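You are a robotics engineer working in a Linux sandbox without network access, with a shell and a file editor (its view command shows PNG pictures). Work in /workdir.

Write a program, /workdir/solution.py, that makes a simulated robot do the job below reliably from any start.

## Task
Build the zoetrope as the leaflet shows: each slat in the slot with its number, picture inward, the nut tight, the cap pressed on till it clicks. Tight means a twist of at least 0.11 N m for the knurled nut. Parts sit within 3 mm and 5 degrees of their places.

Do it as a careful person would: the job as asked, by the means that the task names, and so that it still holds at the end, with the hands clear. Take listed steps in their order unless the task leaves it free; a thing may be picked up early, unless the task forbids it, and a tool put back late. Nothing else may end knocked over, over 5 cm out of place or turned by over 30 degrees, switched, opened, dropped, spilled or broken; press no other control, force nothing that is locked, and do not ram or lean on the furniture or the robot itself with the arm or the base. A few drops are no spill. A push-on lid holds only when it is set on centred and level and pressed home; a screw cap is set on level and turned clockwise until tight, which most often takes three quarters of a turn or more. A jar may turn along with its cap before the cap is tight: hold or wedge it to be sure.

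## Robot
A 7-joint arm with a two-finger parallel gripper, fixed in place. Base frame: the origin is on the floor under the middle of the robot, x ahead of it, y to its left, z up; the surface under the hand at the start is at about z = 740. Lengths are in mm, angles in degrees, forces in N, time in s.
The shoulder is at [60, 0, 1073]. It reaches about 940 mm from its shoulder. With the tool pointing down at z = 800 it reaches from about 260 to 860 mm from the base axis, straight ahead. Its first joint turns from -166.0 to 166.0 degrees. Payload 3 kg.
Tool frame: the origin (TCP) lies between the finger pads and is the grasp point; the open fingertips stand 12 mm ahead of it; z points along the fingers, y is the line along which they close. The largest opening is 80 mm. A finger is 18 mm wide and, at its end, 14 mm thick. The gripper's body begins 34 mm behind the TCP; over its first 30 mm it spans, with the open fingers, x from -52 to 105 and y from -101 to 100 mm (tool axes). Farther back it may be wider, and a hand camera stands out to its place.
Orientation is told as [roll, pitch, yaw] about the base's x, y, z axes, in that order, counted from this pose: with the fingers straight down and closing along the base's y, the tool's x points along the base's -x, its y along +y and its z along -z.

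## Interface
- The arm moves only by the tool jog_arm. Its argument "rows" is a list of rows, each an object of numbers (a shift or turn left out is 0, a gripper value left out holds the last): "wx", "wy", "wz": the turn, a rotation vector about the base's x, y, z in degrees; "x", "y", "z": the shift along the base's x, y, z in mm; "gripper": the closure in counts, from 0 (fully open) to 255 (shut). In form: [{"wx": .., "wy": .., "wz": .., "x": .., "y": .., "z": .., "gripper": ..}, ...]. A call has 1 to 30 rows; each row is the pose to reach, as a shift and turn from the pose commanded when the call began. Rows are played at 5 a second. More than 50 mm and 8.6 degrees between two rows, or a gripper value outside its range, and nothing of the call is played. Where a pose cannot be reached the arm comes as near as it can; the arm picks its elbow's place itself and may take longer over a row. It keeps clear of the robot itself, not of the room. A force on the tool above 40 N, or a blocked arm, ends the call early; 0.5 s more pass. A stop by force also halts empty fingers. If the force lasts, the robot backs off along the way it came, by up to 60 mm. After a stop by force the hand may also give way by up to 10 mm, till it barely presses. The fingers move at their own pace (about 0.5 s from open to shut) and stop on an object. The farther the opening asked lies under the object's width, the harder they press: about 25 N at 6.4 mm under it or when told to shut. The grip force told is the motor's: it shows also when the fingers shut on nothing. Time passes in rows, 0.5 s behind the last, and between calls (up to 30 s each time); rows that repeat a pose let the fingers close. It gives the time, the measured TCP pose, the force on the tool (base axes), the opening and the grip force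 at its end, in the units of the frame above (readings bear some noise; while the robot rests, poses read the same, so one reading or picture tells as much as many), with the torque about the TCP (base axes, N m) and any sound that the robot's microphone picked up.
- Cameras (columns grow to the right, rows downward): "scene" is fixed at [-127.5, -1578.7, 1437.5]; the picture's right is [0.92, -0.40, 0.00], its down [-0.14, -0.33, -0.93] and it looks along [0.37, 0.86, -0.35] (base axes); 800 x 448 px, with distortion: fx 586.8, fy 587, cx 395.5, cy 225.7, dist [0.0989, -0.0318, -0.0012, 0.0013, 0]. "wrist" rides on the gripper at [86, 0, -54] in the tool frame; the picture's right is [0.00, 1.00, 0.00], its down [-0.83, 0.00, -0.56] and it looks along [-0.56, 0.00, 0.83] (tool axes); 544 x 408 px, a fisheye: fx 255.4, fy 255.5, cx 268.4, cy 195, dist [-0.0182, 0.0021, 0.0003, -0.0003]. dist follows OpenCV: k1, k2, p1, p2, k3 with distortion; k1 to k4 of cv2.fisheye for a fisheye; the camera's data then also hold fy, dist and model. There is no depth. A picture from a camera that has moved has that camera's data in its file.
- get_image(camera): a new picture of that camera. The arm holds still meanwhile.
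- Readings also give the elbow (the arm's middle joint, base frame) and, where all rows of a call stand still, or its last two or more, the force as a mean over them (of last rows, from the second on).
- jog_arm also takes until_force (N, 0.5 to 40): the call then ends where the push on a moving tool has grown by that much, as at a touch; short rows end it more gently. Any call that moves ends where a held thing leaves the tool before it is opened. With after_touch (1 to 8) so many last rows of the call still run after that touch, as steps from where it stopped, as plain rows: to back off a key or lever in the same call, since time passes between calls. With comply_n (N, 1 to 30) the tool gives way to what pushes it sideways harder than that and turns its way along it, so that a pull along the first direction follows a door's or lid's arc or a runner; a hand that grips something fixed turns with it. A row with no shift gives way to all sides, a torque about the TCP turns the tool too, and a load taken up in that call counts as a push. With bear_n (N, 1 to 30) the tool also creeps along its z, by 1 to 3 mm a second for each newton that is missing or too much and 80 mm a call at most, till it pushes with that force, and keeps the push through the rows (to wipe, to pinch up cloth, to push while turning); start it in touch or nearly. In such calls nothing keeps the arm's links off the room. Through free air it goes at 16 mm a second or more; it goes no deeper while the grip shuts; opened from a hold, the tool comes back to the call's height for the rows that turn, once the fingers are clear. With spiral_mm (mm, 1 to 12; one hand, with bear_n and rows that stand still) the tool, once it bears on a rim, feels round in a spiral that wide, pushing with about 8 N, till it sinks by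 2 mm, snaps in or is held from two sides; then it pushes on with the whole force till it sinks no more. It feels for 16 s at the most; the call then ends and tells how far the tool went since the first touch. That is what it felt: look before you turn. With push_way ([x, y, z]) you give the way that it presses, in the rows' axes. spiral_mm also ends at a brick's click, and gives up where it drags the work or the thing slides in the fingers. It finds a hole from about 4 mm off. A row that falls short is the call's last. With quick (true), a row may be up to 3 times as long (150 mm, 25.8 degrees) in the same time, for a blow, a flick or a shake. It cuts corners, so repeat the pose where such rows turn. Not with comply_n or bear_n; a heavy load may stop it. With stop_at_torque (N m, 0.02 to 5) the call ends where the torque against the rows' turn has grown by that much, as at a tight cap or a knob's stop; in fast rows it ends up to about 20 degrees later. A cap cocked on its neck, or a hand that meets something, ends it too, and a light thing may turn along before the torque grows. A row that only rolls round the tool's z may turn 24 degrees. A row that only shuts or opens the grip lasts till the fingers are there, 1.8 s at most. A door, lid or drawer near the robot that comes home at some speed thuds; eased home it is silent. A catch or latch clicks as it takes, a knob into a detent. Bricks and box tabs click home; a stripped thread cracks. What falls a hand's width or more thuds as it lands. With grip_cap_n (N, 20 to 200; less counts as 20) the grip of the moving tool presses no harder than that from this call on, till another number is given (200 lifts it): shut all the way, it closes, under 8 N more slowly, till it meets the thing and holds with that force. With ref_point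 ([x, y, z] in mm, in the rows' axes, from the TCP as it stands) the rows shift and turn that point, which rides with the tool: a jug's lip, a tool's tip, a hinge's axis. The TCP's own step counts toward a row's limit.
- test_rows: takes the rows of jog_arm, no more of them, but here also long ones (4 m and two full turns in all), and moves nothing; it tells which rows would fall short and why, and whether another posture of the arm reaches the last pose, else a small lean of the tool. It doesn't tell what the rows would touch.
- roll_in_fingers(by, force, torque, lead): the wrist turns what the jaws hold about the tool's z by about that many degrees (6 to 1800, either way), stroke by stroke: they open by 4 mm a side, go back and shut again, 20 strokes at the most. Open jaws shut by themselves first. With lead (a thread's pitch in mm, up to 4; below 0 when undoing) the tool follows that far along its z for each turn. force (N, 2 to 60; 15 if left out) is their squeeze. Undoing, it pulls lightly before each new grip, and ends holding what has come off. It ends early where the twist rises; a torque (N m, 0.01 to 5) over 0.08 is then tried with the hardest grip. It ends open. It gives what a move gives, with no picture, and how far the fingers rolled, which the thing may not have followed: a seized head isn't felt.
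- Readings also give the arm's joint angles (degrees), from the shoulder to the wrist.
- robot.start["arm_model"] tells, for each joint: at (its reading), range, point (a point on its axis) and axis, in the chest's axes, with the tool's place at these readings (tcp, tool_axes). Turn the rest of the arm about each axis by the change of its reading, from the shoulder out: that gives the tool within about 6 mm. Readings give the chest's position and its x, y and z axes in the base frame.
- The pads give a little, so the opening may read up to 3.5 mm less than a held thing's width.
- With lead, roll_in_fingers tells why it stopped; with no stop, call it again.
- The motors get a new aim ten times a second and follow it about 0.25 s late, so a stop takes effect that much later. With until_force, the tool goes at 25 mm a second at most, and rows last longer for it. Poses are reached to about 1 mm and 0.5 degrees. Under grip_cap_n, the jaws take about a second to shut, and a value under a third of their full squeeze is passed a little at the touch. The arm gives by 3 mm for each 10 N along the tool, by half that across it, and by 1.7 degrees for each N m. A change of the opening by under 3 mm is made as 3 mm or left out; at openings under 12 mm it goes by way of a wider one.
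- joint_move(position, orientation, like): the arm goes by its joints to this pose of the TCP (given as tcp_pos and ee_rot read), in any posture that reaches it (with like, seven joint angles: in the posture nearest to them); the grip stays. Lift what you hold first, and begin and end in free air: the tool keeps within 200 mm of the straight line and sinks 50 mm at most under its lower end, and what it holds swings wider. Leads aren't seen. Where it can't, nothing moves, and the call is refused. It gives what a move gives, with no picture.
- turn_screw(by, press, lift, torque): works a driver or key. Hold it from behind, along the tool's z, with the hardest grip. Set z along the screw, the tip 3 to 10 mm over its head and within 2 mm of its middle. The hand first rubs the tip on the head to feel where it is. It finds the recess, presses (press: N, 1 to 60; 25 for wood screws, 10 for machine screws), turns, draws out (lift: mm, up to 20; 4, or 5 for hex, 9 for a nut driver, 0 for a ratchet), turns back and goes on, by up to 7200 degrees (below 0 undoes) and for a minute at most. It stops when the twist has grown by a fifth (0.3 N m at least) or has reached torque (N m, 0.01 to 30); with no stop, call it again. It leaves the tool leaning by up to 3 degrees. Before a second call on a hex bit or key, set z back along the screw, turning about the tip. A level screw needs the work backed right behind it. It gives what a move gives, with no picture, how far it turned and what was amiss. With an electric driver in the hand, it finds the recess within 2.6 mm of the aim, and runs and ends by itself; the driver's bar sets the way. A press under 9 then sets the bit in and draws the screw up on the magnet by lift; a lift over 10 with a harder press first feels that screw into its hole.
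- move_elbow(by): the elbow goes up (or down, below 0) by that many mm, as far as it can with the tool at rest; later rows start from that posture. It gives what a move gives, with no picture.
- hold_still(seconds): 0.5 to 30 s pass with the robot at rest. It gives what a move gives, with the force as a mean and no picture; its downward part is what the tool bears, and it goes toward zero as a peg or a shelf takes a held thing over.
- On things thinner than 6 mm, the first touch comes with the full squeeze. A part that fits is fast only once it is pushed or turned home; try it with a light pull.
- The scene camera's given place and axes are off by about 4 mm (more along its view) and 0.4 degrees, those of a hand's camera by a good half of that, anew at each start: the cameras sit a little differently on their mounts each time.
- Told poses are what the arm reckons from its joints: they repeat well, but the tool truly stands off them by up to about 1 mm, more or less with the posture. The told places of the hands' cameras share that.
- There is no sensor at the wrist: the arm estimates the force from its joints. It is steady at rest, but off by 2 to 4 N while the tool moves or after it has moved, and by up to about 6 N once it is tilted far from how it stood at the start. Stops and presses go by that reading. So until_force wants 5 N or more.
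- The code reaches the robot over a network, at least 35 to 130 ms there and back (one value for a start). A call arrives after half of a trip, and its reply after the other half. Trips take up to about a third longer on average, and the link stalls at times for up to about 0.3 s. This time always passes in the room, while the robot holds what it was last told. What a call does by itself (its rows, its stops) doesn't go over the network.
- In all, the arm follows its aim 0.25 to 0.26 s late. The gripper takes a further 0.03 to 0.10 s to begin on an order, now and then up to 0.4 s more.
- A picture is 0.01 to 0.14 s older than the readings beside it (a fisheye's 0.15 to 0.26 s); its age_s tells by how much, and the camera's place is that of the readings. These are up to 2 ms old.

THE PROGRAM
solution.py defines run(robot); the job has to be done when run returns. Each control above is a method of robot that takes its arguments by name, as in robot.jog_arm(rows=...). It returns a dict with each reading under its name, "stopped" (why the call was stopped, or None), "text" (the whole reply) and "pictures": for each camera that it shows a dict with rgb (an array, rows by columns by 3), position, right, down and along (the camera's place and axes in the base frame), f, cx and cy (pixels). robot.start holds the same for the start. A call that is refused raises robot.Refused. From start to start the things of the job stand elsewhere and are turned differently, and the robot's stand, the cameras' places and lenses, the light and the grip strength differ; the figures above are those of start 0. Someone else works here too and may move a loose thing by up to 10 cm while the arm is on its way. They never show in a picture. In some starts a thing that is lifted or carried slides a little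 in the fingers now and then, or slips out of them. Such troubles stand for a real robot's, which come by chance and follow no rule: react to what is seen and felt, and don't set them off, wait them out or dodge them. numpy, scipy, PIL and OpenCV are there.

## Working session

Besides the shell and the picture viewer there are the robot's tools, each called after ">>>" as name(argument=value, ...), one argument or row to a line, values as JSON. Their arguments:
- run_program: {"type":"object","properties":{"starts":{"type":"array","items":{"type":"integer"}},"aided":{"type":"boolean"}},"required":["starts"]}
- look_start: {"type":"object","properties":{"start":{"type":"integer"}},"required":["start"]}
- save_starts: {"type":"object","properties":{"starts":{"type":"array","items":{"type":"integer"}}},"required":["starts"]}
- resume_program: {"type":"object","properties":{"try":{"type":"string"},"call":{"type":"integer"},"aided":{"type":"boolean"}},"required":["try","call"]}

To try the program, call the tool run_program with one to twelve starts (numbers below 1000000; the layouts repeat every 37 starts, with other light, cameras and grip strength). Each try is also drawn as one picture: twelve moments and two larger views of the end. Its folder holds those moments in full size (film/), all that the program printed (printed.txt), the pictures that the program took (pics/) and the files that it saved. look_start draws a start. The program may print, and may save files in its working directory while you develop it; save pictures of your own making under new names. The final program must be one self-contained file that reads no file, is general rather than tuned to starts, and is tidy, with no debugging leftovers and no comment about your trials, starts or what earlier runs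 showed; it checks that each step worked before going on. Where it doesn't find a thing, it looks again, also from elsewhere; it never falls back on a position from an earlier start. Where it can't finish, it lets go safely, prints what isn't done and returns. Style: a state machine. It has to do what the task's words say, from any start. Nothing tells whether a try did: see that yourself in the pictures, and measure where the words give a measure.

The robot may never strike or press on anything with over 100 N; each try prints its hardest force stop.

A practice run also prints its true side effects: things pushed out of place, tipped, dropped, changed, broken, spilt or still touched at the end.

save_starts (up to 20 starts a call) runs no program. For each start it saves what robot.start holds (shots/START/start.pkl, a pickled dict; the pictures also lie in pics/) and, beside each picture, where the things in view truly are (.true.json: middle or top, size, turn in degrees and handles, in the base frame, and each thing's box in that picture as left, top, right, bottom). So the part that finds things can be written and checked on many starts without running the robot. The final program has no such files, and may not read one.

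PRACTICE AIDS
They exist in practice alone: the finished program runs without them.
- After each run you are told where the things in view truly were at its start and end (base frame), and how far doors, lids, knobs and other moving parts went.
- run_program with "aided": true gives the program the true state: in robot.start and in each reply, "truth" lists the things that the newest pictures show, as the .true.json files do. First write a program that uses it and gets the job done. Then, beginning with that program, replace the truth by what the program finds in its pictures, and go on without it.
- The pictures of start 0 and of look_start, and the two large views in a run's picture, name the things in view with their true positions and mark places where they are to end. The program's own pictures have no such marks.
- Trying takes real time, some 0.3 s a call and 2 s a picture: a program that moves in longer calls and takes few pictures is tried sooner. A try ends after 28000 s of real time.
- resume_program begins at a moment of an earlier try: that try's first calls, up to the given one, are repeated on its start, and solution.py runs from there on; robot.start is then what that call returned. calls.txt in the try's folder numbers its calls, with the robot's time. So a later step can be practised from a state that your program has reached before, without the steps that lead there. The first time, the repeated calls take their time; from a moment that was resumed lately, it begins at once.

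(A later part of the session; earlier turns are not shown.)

```bash
cd /workdir; ls; wc -l src/*; diff -r src src_059 | head -200
```

```text
build.sh
data
dev
pics
runs
shots
solution.py
src
src_039
src_044
src_052
src_053
src_057
src_059
src_old
start0
t1.py
tmp
tools_montage.py
   201 src/10_head.py
   349 src/15_kit.py
    78 src/20_view.py
   176 src/30_arm.py
    80 src/40_calib.py
   107 src/50_edges.py
   161 src/60_spot.py
   118 src/65_hunt.py
   149 src/70_bench.py
   125 src/75_pilot.py
   336 src/78_scout.py
   224 src/80_plan.py
   116 src/85_hand.py
   506 src/90_job.py
  2726 total
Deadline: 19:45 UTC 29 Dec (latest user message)
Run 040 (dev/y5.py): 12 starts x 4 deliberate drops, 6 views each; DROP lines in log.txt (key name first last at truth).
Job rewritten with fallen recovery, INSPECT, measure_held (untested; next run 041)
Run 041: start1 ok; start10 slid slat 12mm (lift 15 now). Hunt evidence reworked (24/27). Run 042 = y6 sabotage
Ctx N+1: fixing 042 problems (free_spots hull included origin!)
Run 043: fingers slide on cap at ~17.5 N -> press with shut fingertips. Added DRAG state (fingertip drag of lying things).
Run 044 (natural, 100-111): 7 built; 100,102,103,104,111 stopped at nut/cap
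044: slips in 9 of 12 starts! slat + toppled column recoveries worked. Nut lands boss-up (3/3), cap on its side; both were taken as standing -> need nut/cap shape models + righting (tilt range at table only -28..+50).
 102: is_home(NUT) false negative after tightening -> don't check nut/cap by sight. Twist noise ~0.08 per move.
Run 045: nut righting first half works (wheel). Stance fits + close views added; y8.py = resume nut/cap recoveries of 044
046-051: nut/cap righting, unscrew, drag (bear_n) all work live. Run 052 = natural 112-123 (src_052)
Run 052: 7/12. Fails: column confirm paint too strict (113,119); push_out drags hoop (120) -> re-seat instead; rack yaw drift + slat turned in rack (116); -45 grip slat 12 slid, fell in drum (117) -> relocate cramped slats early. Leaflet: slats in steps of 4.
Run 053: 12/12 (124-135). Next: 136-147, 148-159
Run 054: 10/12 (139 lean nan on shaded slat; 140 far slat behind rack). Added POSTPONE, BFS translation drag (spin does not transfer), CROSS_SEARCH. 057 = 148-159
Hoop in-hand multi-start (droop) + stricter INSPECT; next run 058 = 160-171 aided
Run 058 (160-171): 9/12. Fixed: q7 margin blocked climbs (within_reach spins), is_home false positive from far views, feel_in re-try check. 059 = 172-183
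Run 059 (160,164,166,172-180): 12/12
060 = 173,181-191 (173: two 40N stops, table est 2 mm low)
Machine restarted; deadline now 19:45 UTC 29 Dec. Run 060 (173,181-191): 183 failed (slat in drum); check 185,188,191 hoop
After restart: src intact; logs 056-060 lost; sm.sh recreated. 061 = 183,185,188,191,192-199 aided
Run 061 (183,185,188,191-199): 12/12; hoop missing in truth list = only visibility
Added MAKE_ROOM (in_the_way, in_drum); dev/y12.py = drops over the drum; run 062
Run 062 (y12): 17 drops over drum: 3 flat in trough, 7 propped on rim (r 46-54, z 823), 4 beside foot; nearly none recovered; hunt poor in a full drum
diff -r src/15_kit.py src_059/15_kit.py
192c192
<                                                        (82, self.RIM), (self.radius, self.height), (self.radius, 12))])
---
>                                                        (82, self.RIM), (self.radius, self.height), (20, 12))])
304c304
<         edges = [Grip(height * UP - 9 * tool_axes(yaw, lean)[:, 2], tool_axes(yaw, lean), self.WIDTH + 18, self.WIDTH,
---
>         edges = [Grip(height * UP - 6 * tool_axes(yaw, lean)[:, 2], tool_axes(yaw, lean), self.WIDTH + 18, self.WIDTH,
306c306
<                  for yaw, lean, height in product((0, 180), (-48, -56, -68, -89, 72, 89, -115), (68, 82, 90, 48, 28, 6))]
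---
>                  for yaw, lean, height in product((0, 180), (-48, -56, -68, -89, 72, 89, -115), (68, 82, 48, 28, 12))]
diff -r src/70_bench.py src_059/70_bench.py
20,23c20
<         """The things that are not in their places yet, in the leaflet's order.
< 
<         A slat that lies in the drum comes before the others, and a postponed one after them.
<         """
---
>         """The things that are not in their places yet, in the leaflet's order but for postponed slats."""
25c22
<         return sorted(things, key=lambda thing: (thing is HOOP, thing in self.postponed, not self.in_drum(thing)))
---
>         return sorted(things, key=lambda thing: (thing is HOOP, thing in self.postponed))
70,74d66
< 
<     def in_drum(self, thing):
<         """Whether this is a slat that has fallen onto the disk."""
<         return (thing in SLATS and self.knows(thing) and self.lies_askew(thing)
<                 and self.ground(self.pose(thing).world(thing.middle))[2] > self.table)
diff -r src/80_plan.py src_059/80_plan.py
145,158d144
<     def in_the_way(self, thing):
<         """The few slats that have to leave the drum before a thing can be gripped; none if that does not help."""
<         pose = self.bench.pose(thing)
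<         bench = self.bench.imagined(thing, pose)
<         seated = sorted(bench.slats_in(DISK), key=lambda slat: -apart(bench.place(slat), pose.world(thing.middle)))
<         bench.away.update(seated)
<         if not self.on(bench).grip(thing):
<             return []
<         for slat in seated:
<             bench.away.remove(slat)
<             if not self.on(bench).grip(thing):
<                 bench.away.add(slat)
<         return [slat for slat in seated[::-1] if slat in bench.away]
< 
diff -r src/85_hand.py src_059/85_hand.py
59c59
<         self.bench.lose(thing)
---
>         self.bench.away.add(thing)
diff -r src/90_job.py src_059/90_job.py
9d8
<     MAKE_ROOM = auto()
128c127
<             return State.MAKE_ROOM if bench.lies_askew(thing) else State.SHIFT_RACK
---
>             return State.DRAG if bench.lies_askew(thing) else State.SHIFT_RACK
135a135
>             bench.lose(thing)
178,185d177
< 
<     def make_room(self):
<         """Has a slat taken out of the drum for now, if that lets the hand get at a fallen thing."""
<         in_the_way = self.planner.in_the_way(self.thing) if self.bench.in_drum(self.thing) else []
<         if not in_the_way:
<             return State.DRAG
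<         self.thing = in_the_way[0]
<         return State.FETCH
```

```bash
cd /workdir; cat src/65_hunt.py src/70_bench.py
```

```text
# ---------------------------------------------------------------- finding a thing that has fallen

def paint_evidence(view, thing, wood):
    """For each pixel and each paint of a thing: 1 where it shows that paint, 0 for another of them, else -1.

    In the shade a tint may be deeper than it is in the light.
    """
    tone = tone_of(view.rgb) - wood
    bare, light = likeness(tone, "wood"), np.log(view.rgb.max(2) + 4)
    if thing in SLATS:
        shade = np.average(light, weights=bare ** 4 + 1e-6) - light
        dark = np.clip((shade - 0.45 - 0.45 * bare) / 0.3, 0, 1)
        layers = [dark * (1 - likeness(tone, "green")), (1 - dark) * likeness(tone, "grey"),
                  (1 - bare) * np.clip(2 - hue_error(rainbow(view.rgb) / 2, thing.hue) / 10, 0, 1)]
    else:
        layers = [likeness(np.minimum(tone, [0.8, 0.65, 9]), thing.tint)]
    layers = np.stack([blur(layer.astype(np.float32), 0.7) for layer in layers], -1)
    return layers + np.minimum(layers.sum(-1, keepdims=True), 1) - 1


def pixel_weights(view, solids, wood):
    """How much each pixel counts: less off the bench or on a known thing, and nothing on the hand."""
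    pixels = np.mgrid[:view.rgb.shape[1], :view.rgb.shape[0]].T
    weights = np.full(pixels.shape[:2], 0.15, np.float32)
    bare = (blur(likeness(tone_of(view.rgb) - wood, "wood"), 2) > 0.6).astype(np.uint8)
    contours = cv2.findContours(bare, cv2.RETR_EXTERNAL, cv2.CHAIN_APPROX_SIMPLE)[0]
    if contours:
        cv2.fillConvexPoly(weights, cv2.convexHull(max(contours, key=cv2.contourArea)), 1.0)
    radii = 8 * view.focal[0] / np.linalg.norm(solids - view.origin, axis=1)
    for pixel, radius in zip(view.pixels(solids).round().astype(int).tolist(), radii):
        cv2.circle(weights, pixel, int(radius), 0.3, -1)
    return weights * view.sample(view.origin + 300 * view.rays(pixels))[1]


class Hunt:
    """Looks for a thing that may lie in any way, by how well its skin matches the paints that some views show."""

    def __init__(self, thing, views, bench):
        self.thing, self.views, self.bench = thing, views, bench
        self.chance = np.random.default_rng(0)
        self.weights = [pixel_weights(view, bench.solids((thing,)), bench.wood) for view in views]
        self.evidence = [paint_evidence(view, thing, bench.wood) * weights[..., None]
                         for view, weights in zip(views, self.weights)]

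    def seeds(self, centre, half, shoulder):
        """The places over the bench that look most like some paint of it in all views."""
        plan = Plan(self.views, at(centre, self.bench.table), half + 100, 4, self.bench.wood)
        over_bench = plan.ring_mean(plan.tint("wood"), 0, 130) > 0.3
        over_bench &= plan.within(centre, half) & ~plan.within(shoulder, 240)
        grids, alike = plan.grid + lattice(0, 0, [5, 20, 40, 65, 90, 120])[:, None, None], 0
        for view, evidence in zip(self.views, self.evidence):
            values, shown = view.sample(grids, blur(evidence.max(2), min(self.thing.box[0, 3] / 5, 4)))
            alike = alike + values * shown
        return [grids[alike.argmax(0)[cell]][cell] for cell in plan.peaks(alike.max(0) * over_bench, 0.1, 45, 5)]

    def score(self, middles, axes):
        """For each of many poses, the area of skin that matches less that which does not, and the area in sight."""
        points, normals, paints = self.thing.skin
        points = middles[:, None] + (points - self.thing.middle) @ axes.transpose(0, 2, 1)
        normals, matched, seen = normals @ axes.transpose(0, 2, 1), 0, 0
        for view, weights, evidence in zip(self.views, self.weights, self.evidence):
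            pixels = np.clip(view.pixels(points).round(), 0, np.array(weights.shape[::-1]) - 1).astype(int)
            areas = np.maximum((normals * unit(view.origin - middles)[:, None]).sum(2), 0)
            matched += (areas * evidence[pixels[..., 1], pixels[..., 0], paints]).sum(1)
            seen += (areas * weights[pixels[..., 1], pixels[..., 0]]).sum(1)
        return matched, seen

    def flipped(self, middles, axes):
        flips = turn(np.array(self.thing.flips))
        return np.repeat(middles, len(flips), 0), (axes[:, None] @ flips).reshape(-1, 3, 3)

    def climb(self, seed):
        """The best pose near a seed, by keeping the best of many and shaking them less and less."""
        body = self.thing.points - self.thing.middle
        middles, axes = np.tile(seed, (3000, 1)), Rotation.random(3000, self.chance).as_matrix()
        for shake in np.geomspace(0.35, 0.015, 16):
            steps = shake * self.chance.uniform(0, 1, (len(middles), 1))
            middles = middles + np.abs(body).max() * steps * self.chance.normal(size=middles.shape)
            axes = turn(90 * steps * self.chance.normal(size=middles.shape)) @ axes
            middles[:, 2] = np.maximum(middles[:, 2], self.bench.table - (axes[:, 2] @ body.T).min(1))
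            strayed = np.linalg.norm(middles - seed, axis=1) > np.abs(body).max() + 10
            best = np.argsort(1e5 * strayed - self.score(middles, axes)[0])[:60]
            flips = self.flipped(middles[best], axes[best])
            middles, axes = (np.r_[np.repeat(all_[best], 12, 0), more] for all_, more in zip((middles, axes), flips))
        return Pose(middles[0] - axes[0] @ self.thing.middle, axes[0])

    def judge(self, fit, leeway=0.0):
        """How far a fit can be trusted, up to 1, and its pose turned the right way round."""
        thing = self.thing
        middles, axes = self.flipped(fit.pose.world(thing.middle)[None], fit.pose.axes[None])
        matched, seen = self.score(middles, axes)
        matches = matched / (seen + 1)
        best = np.argmax(matches + 0.1 * (thing in STACK) * axes[:, 2, 2])
        taken = any(np.linalg.norm(self.bench.pose(other).world(other.middle) - middles[0]) < 9
                    for other in ORDER if other is not thing and self.bench.knows(other))
        trust = fit.share(60) * min((matches[best] + leeway) / 0.6, 1) * (not taken)
        return trust, Pose(middles[0] - axes[best] @ thing.middle, axes[best])

    def best(self, guesses, seeds, leeway=0.0):
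        """What judge tells of the fits from some guesses and from the poses near some seeds, the most trusted first."""
        fits = (fit_outline(self.views, self.thing.outline, guess, FREE, 4)
                for guess in (*guesses, *map(self.climb, seeds)))
        return sorted((self.judge(fit, leeway) for fit in fits), key=lambda verdict: -verdict[0])

    def confirm(self, guess):
        """What judge tells of the best fit near a guess.

        A round part more likely lies in a stance than not, and its gloss hides much of its tint from close by.
        """
        middle, leeway = self.thing.middle, 0.6 * bool(self.thing.stances)
        trust, pose = self.best([guess], [guess.world(middle)] * 3, leeway)[0]
        if self.thing.stances:
            verdict = self.judge(fit_stance(self.views, self.thing, self.bench.ground(pose.world(middle))), leeway)
            if verdict[0] > 0.75 * trust:
                return verdict
        return trust, pose


# ---------------------------------------------------------------- what is known of the bench

class Bench:
    """Where everything was seen last: each thing's holder, if it has one, and its pose on that.

    Things that have been taken up or have gone missing since are away.
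    """

    def __init__(self):
        self.table = 740.0
        self.wood = np.zeros(3)
        self.free_spots = np.zeros((0, 3))
        self.stands = {}
        self.away = set()
        self.done = []
        self.postponed = set()

    @property
    def left(self):
        """The things that are not in their places yet, in the leaflet's order.

        A slat that lies in the drum comes before the others, and a postponed one after them.
        """
        things = (thing for thing in ORDER if thing not in self.done)
        return sorted(things, key=lambda thing: (thing is HOOP, thing in self.postponed, not self.in_drum(thing)))

    @property
    def next(self):
        return next(iter(self.left), None)

    def knows(self, thing):
        return thing in self.stands and thing not in self.away

    def holder(self, thing):
        return self.stands[thing][0]

    def pose(self, thing):
        holder, pose = self.stands[thing]
        return self.pose(holder).carry(pose) if holder else pose

    def place(self, thing):
        return self.pose(thing).place

    def home(self, thing):
        holder, pose = HOMES[thing]
        return self.pose(holder).carry(pose)

    def slats_in(self, holder):
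        return [slat for slat in SLATS if self.knows(slat) and self.holder(slat) is holder]

    def filled(self, holder):
        return [self.stands[slat][1] for slat in self.slats_in(holder)]

    def free_slots(self, holder):
        """The empty slots of a holder, each either way round."""
        taken = self.filled(holder)
        free = (slot for slot in holder.slots if all(apart(slot.place, other.place) > 9 for other in taken))
        return [way for slot in free for way in (slot, slot.spun(180))]

    def ground(self, point):
        """The spot under a point, on the bench or on the disk's floor."""
        floor = self.pose(DISK).world(Disk.FLOOR * UP)
        on_disk = self.knows(DISK) and apart(point, floor) < Disk.SLOTS and point[2] > floor[2]
        return at(point, floor[2] if on_disk else self.table)

    def lies_askew(self, thing):
        """Whether a thing is neither in a holder nor standing on the bench as it did at first."""
        holder, pose = self.stands[thing]
        return not holder and (thing in SLATS or pose.tilt > 1 or pose.place[2] > self.table + 1)

    def in_drum(self, thing):
        """Whether this is a slat that has fallen onto the disk."""
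        return (thing in SLATS and self.knows(thing) and self.lies_askew(thing)
                and self.ground(self.pose(thing).world(thing.middle))[2] > self.table)

    def put(self, thing, holder, pose):
        self.stands[thing] = holder, pose
        self.away.discard(thing)
        if HOMES.get(thing) == (holder, pose) and thing not in self.done:
            self.done.append(thing)

    def mount(self, thing):
        self.put(thing, *HOMES[thing])

    def lose(self, thing):
        self.away.add(thing)
        self.done = [other for other in self.done if other is not thing]

    def enter(self, thing, pose):
        """Notes where a thing was seen; the disk on its spindle also tells where the foot is."""
        if thing is DISK and DISK in self.done:
            self.put(FOOT, None, upright(at(pose.place, self.table)))
            self.put(DISK, FOOT, HOMES[DISK][1].spun(pose.facing))
        else:
            self.put(thing, None, pose)

    def enter_fallen(self, thing, pose):
        """Notes a thing that may lie in any way; one that is all but in a slot, on the spindle or flat is set right."""
        self.lose(thing)
        middle, lowest = pose.world(thing.middle), pose.world(thing.points)[:, 2].min()
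        for holder in (DISK, *RACKS) if thing in SLATS else ():
            for slot in self.free_slots(holder):
                stand = self.pose(holder).carry(slot)
                if np.linalg.norm(stand.world(thing.middle) - middle) < 6 and angle_between(stand.axes, pose.axes) < 7:
                    return self.put(thing, holder, slot)
        if thing in (NUT, CAP) and apart(middle, self.place(FOOT)) < 4 and pose.tilt < 15:
            return self.put(thing, FOOT, upright((pose.place[2] - self.table) * UP))
        for up in (turn(rest)[2] for rest in thing.rests):
            if lowest < self.table + 3 and pose.axes[2] @ up > np.cos(np.radians(4)):
                error = Rotation.align_vectors(UP, pose.axes @ up)[0].as_matrix()
                pose = thing.lying(at(middle, self.table), error @ pose.axes)
        return self.put(thing, None, pose)

    def imagined(self, thing, pose):
        """The bench as it would be with a thing at another pose."""
        other = copy(self)
        other.stands, other.away, other.done = dict(self.stands), set(self.away), list(self.done)
        other.enter(thing, pose)
        return other

    def before(self, thing):
        """The bench as it will be when this thing's turn has come."""
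        later = self.imagined(FOOT, self.pose(FOOT))
        for earlier in ORDER[:ORDER.index(thing)]:
            if earlier not in (*self.done, *self.postponed):
                later.mount(earlier)
        return later

    def solids(self, without=()):
        """Points on everything but these things."""
        things = (thing for thing in self.stands if thing not in without and thing not in self.away)
        return np.concatenate([np.zeros((1, 3)), *(self.pose(thing).world(thing.points) for thing in things)])

    def tallest(self):
        """The height of the highest thing but the leaflet."""
        return max(self.table + Foot.SPINDLE, self.solids((LEAFLET,))[:, 2].max())

    def clearances(self):
        """How far each free spot is from all things, and from where the drum will be."""
        taken = np.r_[self.solids(), self.home(DISK).world(DISK.points)]
        return cKDTree(taken[:, :2]).query(self.free_spots[:, :2])[0]

    def mark_extent(self):
        """Notes the spots among the kit, where there is surely bench to set something down on."""
        hull = cv2.convexHull(self.solids()[1:, :2].astype(np.float32))
        spots = level_grid(self.place(FOOT), self.table, 700, 20).reshape(-1, 3)
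        self.free_spots = spots[[cv2.pointPolygonTest(hull, (x, y), True) > 35 for x, y, _ in spots]]
```

```bash
cd /workdir; cat src/78_scout.py
```

```text
# ---------------------------------------------------------------- looking for things

# Turn from the azimuth, height above the bench, lean, and shift outward and to the left.
CALIBRATION_POSES = [(-90, 250, 0, 0, 0), (-90, 165, 0, 30, -30), (0, 165, 0, 0, 50), (0, 190, 25, 75, -40),
                     (90, 165, 0, -30, -30), (90, 250, 0, 0, 60), (180, 165, 0, 0, 0), (90, 190, 22, 0, 60)]


class Scout:
    """Takes pictures, and enters what they show in the bench's model."""

    def __init__(self, arm, bench, pilot):
        self.arm, self.bench, self.pilot = arm, bench, pilot
        self.just_found = None

    def look_from(self, poses, close=False):
        """Views from these poses or from as near as the arm gets; only close ones may be taken down among things."""
        views = []
        for pose in poses:
            roomy = close and self.pilot.choose([Grip(pose.place + by * UP, pose.axes, cost=by) for by in (0, 30, 60)],
                                                least=12)
            pose = roomy or self.pilot.aloft(pose)
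            if pose is None:
                continue
            with suppress(Setback):
                self.pilot.travel(Grip(pose.place, pose.axes))
                views.append(self.arm.look())
        if not views:
            raise Setback("there is no place to look from")
        return views

    def look_over(self, place, height, spins=(-90, 0, 90, 180), aside=70, close=False):
        """Views of a place from above and a little aside, with the hand turned in several ways."""
        yaws = self.arm.chain.azimuth(place) + np.array(spins)
        over = at(place, self.bench.table + height)
        return self.look_from((Pose(over - aside * heading(yaw), tool_axes(yaw)) for yaw in yaws), close)

    def look_round(self, thing, pose):
        """Views of a thing from five sides, from as near as suits its size."""
        middle, small = pose.world(thing.middle), thing in STACK
        return self.look_over(middle, middle[2] - self.bench.table + (50 if small else 150), (-110, -40, 30, 100, 170),
                              0 if small else 70, small)

    def sweep(self, reach, azimuths, lean):
        azimuths = np.unique(np.clip(azimuths, -105, 105))
        if abs(azimuths[-1] - self.arm.joints[0]) < abs(azimuths[0] - self.arm.joints[0]):
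            azimuths = azimuths[::-1]
        return self.look_from(Pose(self.arm.chain.polar(reach, azimuth, self.bench.table + 320),
                                   tool_axes(azimuth, lean)) for azimuth in azimuths)

    def sweep_near(self, shift=0.0):
        return self.sweep(400, np.arange(-105, 106, 35) + shift, 0)

    def sweep_far(self, shift=0.0):
        return self.sweep(660, self.arm.chain.azimuth(self.bench.place(FOOT)) + np.arange(-66, 67, 22) + shift, 20)

    def plan(self, views, centre, height, half, step):
        return Plan(views, at(centre, self.bench.table + height), half, step, self.bench.wood)

    def calibrate_on_disk(self):
        bench, disk = self.bench, self.bench.place(DISK)
        frame = upright(disk, self.arm.chain.azimuth(disk))
        views = self.look_from(frame.carry(Pose(np.array([out, left, height]), tool_axes(spin, lean)))
                               for spin, height, lean, out, left in CALIBRATION_POSES)
        errors, table, left_over = calibrate([view.shot for view in views], disk, bench.table)
        if left_over > 0.5:
            raise Setback("the pictures of the disk do not agree")
        self.arm.errors, bench.table = errors, table
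        return [View(view.shot, errors) for view in views]

    def survey(self, shift):
        """Looks over the whole bench, sets the camera right, and finds the kit."""
        arm, bench = self.arm, self.bench
        views = self.sweep_near(shift)
        spots = spot_disk(self.plan(views, arm.chain.shoulder, Disk.FLOOR, 850, 4))
        if not spots:
            raise Setback("the disk does not show")
        bench.enter(DISK, upright(at(spots[0], bench.table)))
        bench.wood = wood_tone(views, bench.pose(DISK))
        near = self.calibrate_on_disk()
        views = [View(view.shot, arm.errors) for view in views]
        if not (self.find_disk(near, spots[0], 30) and self.find_foot(views, arm.chain.shoulder, 850)):
            raise Setback("the disk or the foot does not show")
        self.chart(views + self.sweep_far(shift / 2))

    def chart(self, views):
        bench, foot = self.bench, self.bench.place(FOOT)
        if not (self.find_foot(views, foot, 110) and self.find_hoop(views, foot, 700)):
            raise Setback("the foot or the hoop does not show")
        facing = bearing_of(bench.place(HOOP) - bench.place(DISK)) + 90
        facing += 180 * (heading(facing) @ (self.arm.chain.shoulder - foot) < 0)
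        leaflets = spot_leaflet(self.plan(views, foot, 0, 800, 4), facing)
        if not leaflets or not self.find_racks(views, facing):
            raise Setback("the leaflet or a rack does not show")
        bench.enter(LEAFLET, leaflets[0])
        low, high = (self.plan(views, foot, height, 750, 3) for height in (10, 30))
        for part in (COLUMN, BEARING, COLLAR, NUT, CAP):
            self.pick_out(part, views, high if part is COLUMN else low, 0.25)
        bench.mark_extent()

    def accept(self, thing, fits, least, points=12):
        """Enters the best of some fits, if enough of its outline lies on edges."""
        best = max(fits, key=lambda fit: fit.share(points), default=None)
        if best is None or best.share(points) < least:
            return False
        self.bench.enter(thing, upright(best.pose.place, best.pose.facing))
        return True

    def fit_disk(self, views, centre, half, spread):
        """The first fit of the disk near a place whose lines and hues agree with the views; None if there is none."""
        bench, filled = self.bench, self.bench.filled(DISK)
        floor = at(centre, (bench.home(DISK).place[2] if DISK in bench.done else bench.table) + Disk.FLOOR)
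        for spot in [floor] + spot_disk(Plan(views, floor, half + 80, 2.0)):
            for facing in (bench.pose(DISK).facing, slot_one(views, spot)):
                fit = fit_outline(views, partial(DISK.outline, filled=filled), upright(spot - Disk.FLOOR * UP, facing),
                                  spread, 7, lines=True)
                if fit.share(30) > 0.6 and sectors_agree(views, fit.pose, filled):
                    return fit
        return None

    def find_disk(self, views, centre, half):
        return self.accept(DISK, filter(None, [self.fit_disk(views, centre, half, TURNING)]), 0)

    def fit_standing(self, thing, views, guesses, reach):
        return [fit_outline(views, thing.outline, upright(at(guess, self.bench.table)), SLIDING, reach)
                for guess in guesses]

    def find_foot(self, views, centre, half):
        guesses = spot_round(self.plan(views, centre, Foot.EDGE, half + Foot.RADIUS, 3), "green", 0, Foot.RADIUS, 0.4)
        return self.accept(FOOT, self.fit_standing(FOOT, views, guesses, 7), 0.4, 30)

    def find_hoop(self, views, centre, half):
        plan = self.plan(views, centre, Hoop.HEIGHT, half + Hoop.SKIRT, 3)
        guesses = spot_round(plan, "red", Hoop.INNER, Hoop.SKIRT + 8, 0.3)
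        return self.accept(HOOP, self.fit_standing(HOOP, views, guesses, 7), 0.3, 40)

    def fit_racks(self, views, centre, half, facing, filled):
        plan = self.plan(views, centre, Rack.FLOOR + Slat.HEIGHT - 5, half + 220, 3)
        return [fit_outline(views, posed(Slat.head, *filled), guess.raised(self.bench.table - guess.place[2]),
                            TURNING / 1.5, 5) for guess in spot_racks(plan, facing, filled)]

    def find_racks(self, views, facing):
        """Finds both full racks, and numbers their slats by the hues of the balls."""
        bench = self.bench
        fits = sorted(self.fit_racks(views, bench.place(FOOT), 380, facing, Rack.slots), key=Fit.share)[-2:]
        colours = np.array([ball_colour(views, fit.pose.carry(slot)) for fit in fits for slot in Rack.slots])
        errors = hue_error(colours[:, None], Slat.HUES)
        slots, numbers = linear_sum_assignment(errors ** 2)
        if len(fits) < 2 or errors[slots, numbers].max() > 25:
            return False
        for rack, fit in zip(RACKS, fits):
            self.accept(rack, [fit], 0)
        for (rack, slot), index in zip(product(RACKS, Rack.slots), numbers):
            bench.put(SLATS[index], rack, slot)
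        return True

    def pick_out(self, part, views, plan, least):
        """Finds a small part that stands on the bench, by its tint and then by its outline."""
        bench = self.bench
        depth, side, _ = np.moveaxis(bench.pose(LEAFLET).local(plan.grid), -1, 0)
        masked = (depth < 0) & (abs(side) < Leaflet.WIDTH / 2)
        masked |= plan.within(bench.place(DISK), Disk.RADIUS * (DISK not in bench.done))
        masked |= plan.within(bench.place(HOOP), Hoop.SKIRT + 4) & ~plan.within(bench.place(HOOP), Hoop.INNER - 4)
        for other in STACK:
            if other is not part and bench.knows(other):
                masked |= plan.within(bench.place(other), other.radius)
        guesses = spot_round(plan, part.tint, part.hole, part.radius, 0.2, masked)
        return self.accept(part, self.fit_standing(part, views, guesses, 5), least)

    def find(self, thing, views, centre, half):
        """Finds a thing that stands by itself, within this distance of a place."""
        if thing in RACKS:
            fits = self.fit_racks(views, centre, half, self.bench.pose(thing).facing, self.bench.filled(thing))
            return self.accept(thing, [fit for fit in fits if self.holds_its_slats(thing, views, fit.pose)], 0.4)
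        finder = {DISK: self.find_disk, FOOT: self.find_foot, HOOP: self.find_hoop}.get(thing)
        if finder:
            return finder(views, centre, half)
        far = half > 60
        plan = self.plan(views, centre, thing.height - 4, half + 2 * thing.radius, 3 if far else 1.5)
        return self.pick_out(thing, views, plan, 0.35 if far else 0.5)

    def holds_its_slats(self, rack, views, pose):
        return np.median([hue_error(ball_colour(views, pose.carry(slot)), slat.hue)
                          for slat, slot in zip(self.bench.slats_in(rack), self.bench.filled(rack))]) < 25

    def check(self, thing, view, half=30):
        """Measures a thing anew from close by; one that a search has just found may fail to show in one view."""
        stands = self.find(thing, [view], self.bench.place(thing), half)
        if stands and thing.stances:
            stands = fit_stance([view], thing, self.bench.place(thing)).pose.tilt < 1
        if not stands and thing is not self.just_found:
            raise Lost(thing)

    def check_spindle(self, view):
        self.check(DISK if DISK in self.bench.done else FOOT, view, 20)

    def check_drum(self, view):
        """Sees by the heads of its slats that the full drum stands where it stood."""
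        drum = self.bench.pose(DISK)
        fit = fit_outline([view], posed(Slat.head, *DISK.slots), drum, TURNING, 5)
        if (fit.share(30) < 0.3 or apart(fit.pose.place, drum.place) > 6) and DISK is not self.just_found:
            raise Lost(DISK)

    def face_slat(self, slat, grip):
        """A view of a slat in its rack, of its front if that can be had, with the hand turned much as for this grip."""
        pose, solids = self.bench.pose(slat), self.bench.solids((slat, self.bench.holder(slat)))
        ball, stands = pose.world(Slat.HEIGHT / 2 * UP), []
        for yaw, front, rise in product((60, 90, 120, -60, -90, -120), (90, 60, -90), (135, 165, 195, 225)):
            stand = pose.carry(Grip(np.array([front, 0, rise]), tool_axes(yaw), grip.opening))
            sight = stand.world(CAMERA) - ball
            hidden = cylinder_distance(solids, ball, unit(sight), 30, np.linalg.norm(sight), 0) < 12
            if abs(unit(sight) @ pose.axes[:, 0]) > 0.3:
                turned = angle_between(stand.axes, grip.axes)
                stands.append(stand.dearer(rise / 10 - front / 6 + turned / 10 + 99 * hidden))
        stand = self.pilot.choose(stands)
        if stand is None:
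            raise Setback(f"there is no place from which to look at {slat.name}")
        self.pilot.travel(stand)
        return self.arm.look()

    def check_slat(self, slat, view):
        """Measures a slat in its rack anew, and the rack as long as it holds enough slats; tells the slat's pose."""
        bench = self.bench
        rack, slot = bench.stands[slat]
        row = fit_outline([view], posed(Slat.head, *bench.filled(rack)), bench.pose(rack),
                          TURNING * [0.5, 0.5, 1, 1, 1, 0.15], 7)
        own = fit_outline([view], Slat.head, row.pose.carry(slot), np.array([0.5, 0.5, 0.01, 0.01, 2, 0.3]), 4)
        from_behind = own.pose.local(view.origin)[0] < 0
        if own.share() > 0.5 and (from_behind or hue_error(ball_colour([view], own.pose), slat.hue) < 25):
            if len(bench.filled(rack)) > 3:
                self.accept(rack, [row], 0)
            return upright(own.pose.place, own.pose.facing)
        if slat is self.just_found:
            return bench.pose(slat)
        raise Lost(slat)

    def is_home(self, part, views):
        """Whether a part shows at its place on the spindle, in views from close above that."""
        home = self.bench.home(part)
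        if part is DISK:
            facing = slot_one(views, home.world(Disk.FLOOR * UP))
            fit = fit_outline(views, DISK.outline, home.spun(facing), TURNING, 5, lines=True)
        else:
            fit = fit_outline(views, part.outline, home, SLIDING / 4, 3)
        return fit.share(60 * len(views)) > 0.5 and apart(fit.pose.place, home.place) < 2.5

    def measure_held(self, spin):
        """Corrects the grip by how the thing shows over bare bench, as it may have slid or swung between the pads."""
        thing, grip = self.pilot.load
        view, = self.look_over(self.bench.free_spots[self.bench.clearances().argmax()], 0, (spin,))
        tool, outline = view.shot.tool, posed(thing.outline, grip.holding(upright(0 * UP)))
        fit = fit_outline([view], outline, tool, BETWEEN_PADS, 16)
        if fit.share() > 0.5:
            self.pilot.load = thing, grip.holding(fit.pose).relate(replace(grip, place=tool.place, axes=tool.axes))

    def measure_hoop(self, view):
        """Corrects the grip by how the hoop shows in the hand, where its far side may droop or rise."""
        grip, tool = self.pilot.load[1], self.arm.aim
        guesses = (grip.holding(tool.carry(Pose(0 * UP, turn(droop * FRONT)))) for droop in (0, 1.5, -1.5, 3, -3))
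        fit = max((fit_outline([view], HOOP.outline, guess, TILTING, 7) for guess in guesses), key=Fit.share)
        if fit.share(40) < 0.3:
            raise Setback("the hoop does not show in the hand")
        self.pilot.load = HOOP, fit.pose.relate(replace(grip, place=tool.place, axes=tool.axes))

    def search(self, thing, lost_at):
        """Looks for a thing near where it was lost, then from higher up, and then all over the bench.

        If it shows clearly nowhere, it may be half hidden at the place that looked most like it.
        """
        bench, views, misses = self.bench, [], []
        centre = bench.place(thing if thing in bench.stands else FOOT) if lost_at is None else lost_at
        self.just_found = thing
        may_be_home = thing is bench.next and thing in STACK and thing.slides and apart(centre, bench.place(FOOT)) < 60
        if may_be_home and self.is_home(thing, self.look_over(bench.place(FOOT), 185, aside=0)):
            bench.mount(thing)
            return
        for look, half in ((partial(self.look_over, centre, 230), 170), (partial(self.look_over, centre, 330), 380),
                           (self.sweep_near, 700), (self.sweep_far, 900)):
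            with suppress(Setback):
                views += look()
                if (self.find_standing(thing, views, centre, half)
                        or self.find_fallen(thing, views, centre, half, misses)):
                    return
        trust, pose = max(misses, key=lambda miss: miss[0], default=(0, None))
        if trust < 0.38:
            raise GiveUp(f"the {thing.name} is not to be found")
        bench.enter_fallen(thing, pose)

    def find_standing(self, thing, views, centre, half):
        """Finds a thing upright on the bench.

        For a slat it only looks where its rack is, and for a small part where that may be.
        """
        bench = self.bench
        if thing not in SLATS:
            return self.find(thing, views, centre, half) and not thing.stances
        if bench.knows(thing) and bench.holder(thing):
            self.find(bench.holder(thing), views, bench.place(bench.holder(thing)), 110)
        return False

    def find_fallen(self, thing, views, centre, half, misses):
        """Finds a thing that lies in any way; the likeliest poses are looked at again from all round.

        Those that do not stand up to that are added to the misses, and are less likely from then on.
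        """
        bench = self.bench
        if thing not in ORDER or (thing is DISK and DISK in bench.done):
            return False
        if thing is DISK:
            fit = self.fit_disk(views, centre, half, 3 * FREE)
            if fit:
                bench.enter_fallen(DISK, fit.pose)
            return bool(fit)

        def promise(verdict):
            trust, pose = verdict
            return trust * 0.6 ** sum(apart(pose.world(thing.middle), miss.world(thing.middle)) < 25
                                      for _, miss in misses)

        hunt = Hunt(thing, views, bench)
        guesses = [bench.home(thing), *([bench.pose(thing)] if thing in bench.stands else [])]
        verdicts = hunt.best(guesses, hunt.seeds(centre, half, self.arm.chain.shoulder))
        for _ in range(2):
            verdict = max(verdicts, key=promise)
            if promise(verdict) < 0.17:
                break
            misses.append((0, verdict[1]))
            with suppress(Setback):
                trust, pose = Hunt(thing, self.look_round(thing, verdict[1]), bench).confirm(verdict[1])
                if trust > 0.5:
                    bench.enter_fallen(thing, pose)
                    return True
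                if trust > 0.38:
                    misses[-1] = trust, pose
        return False
```

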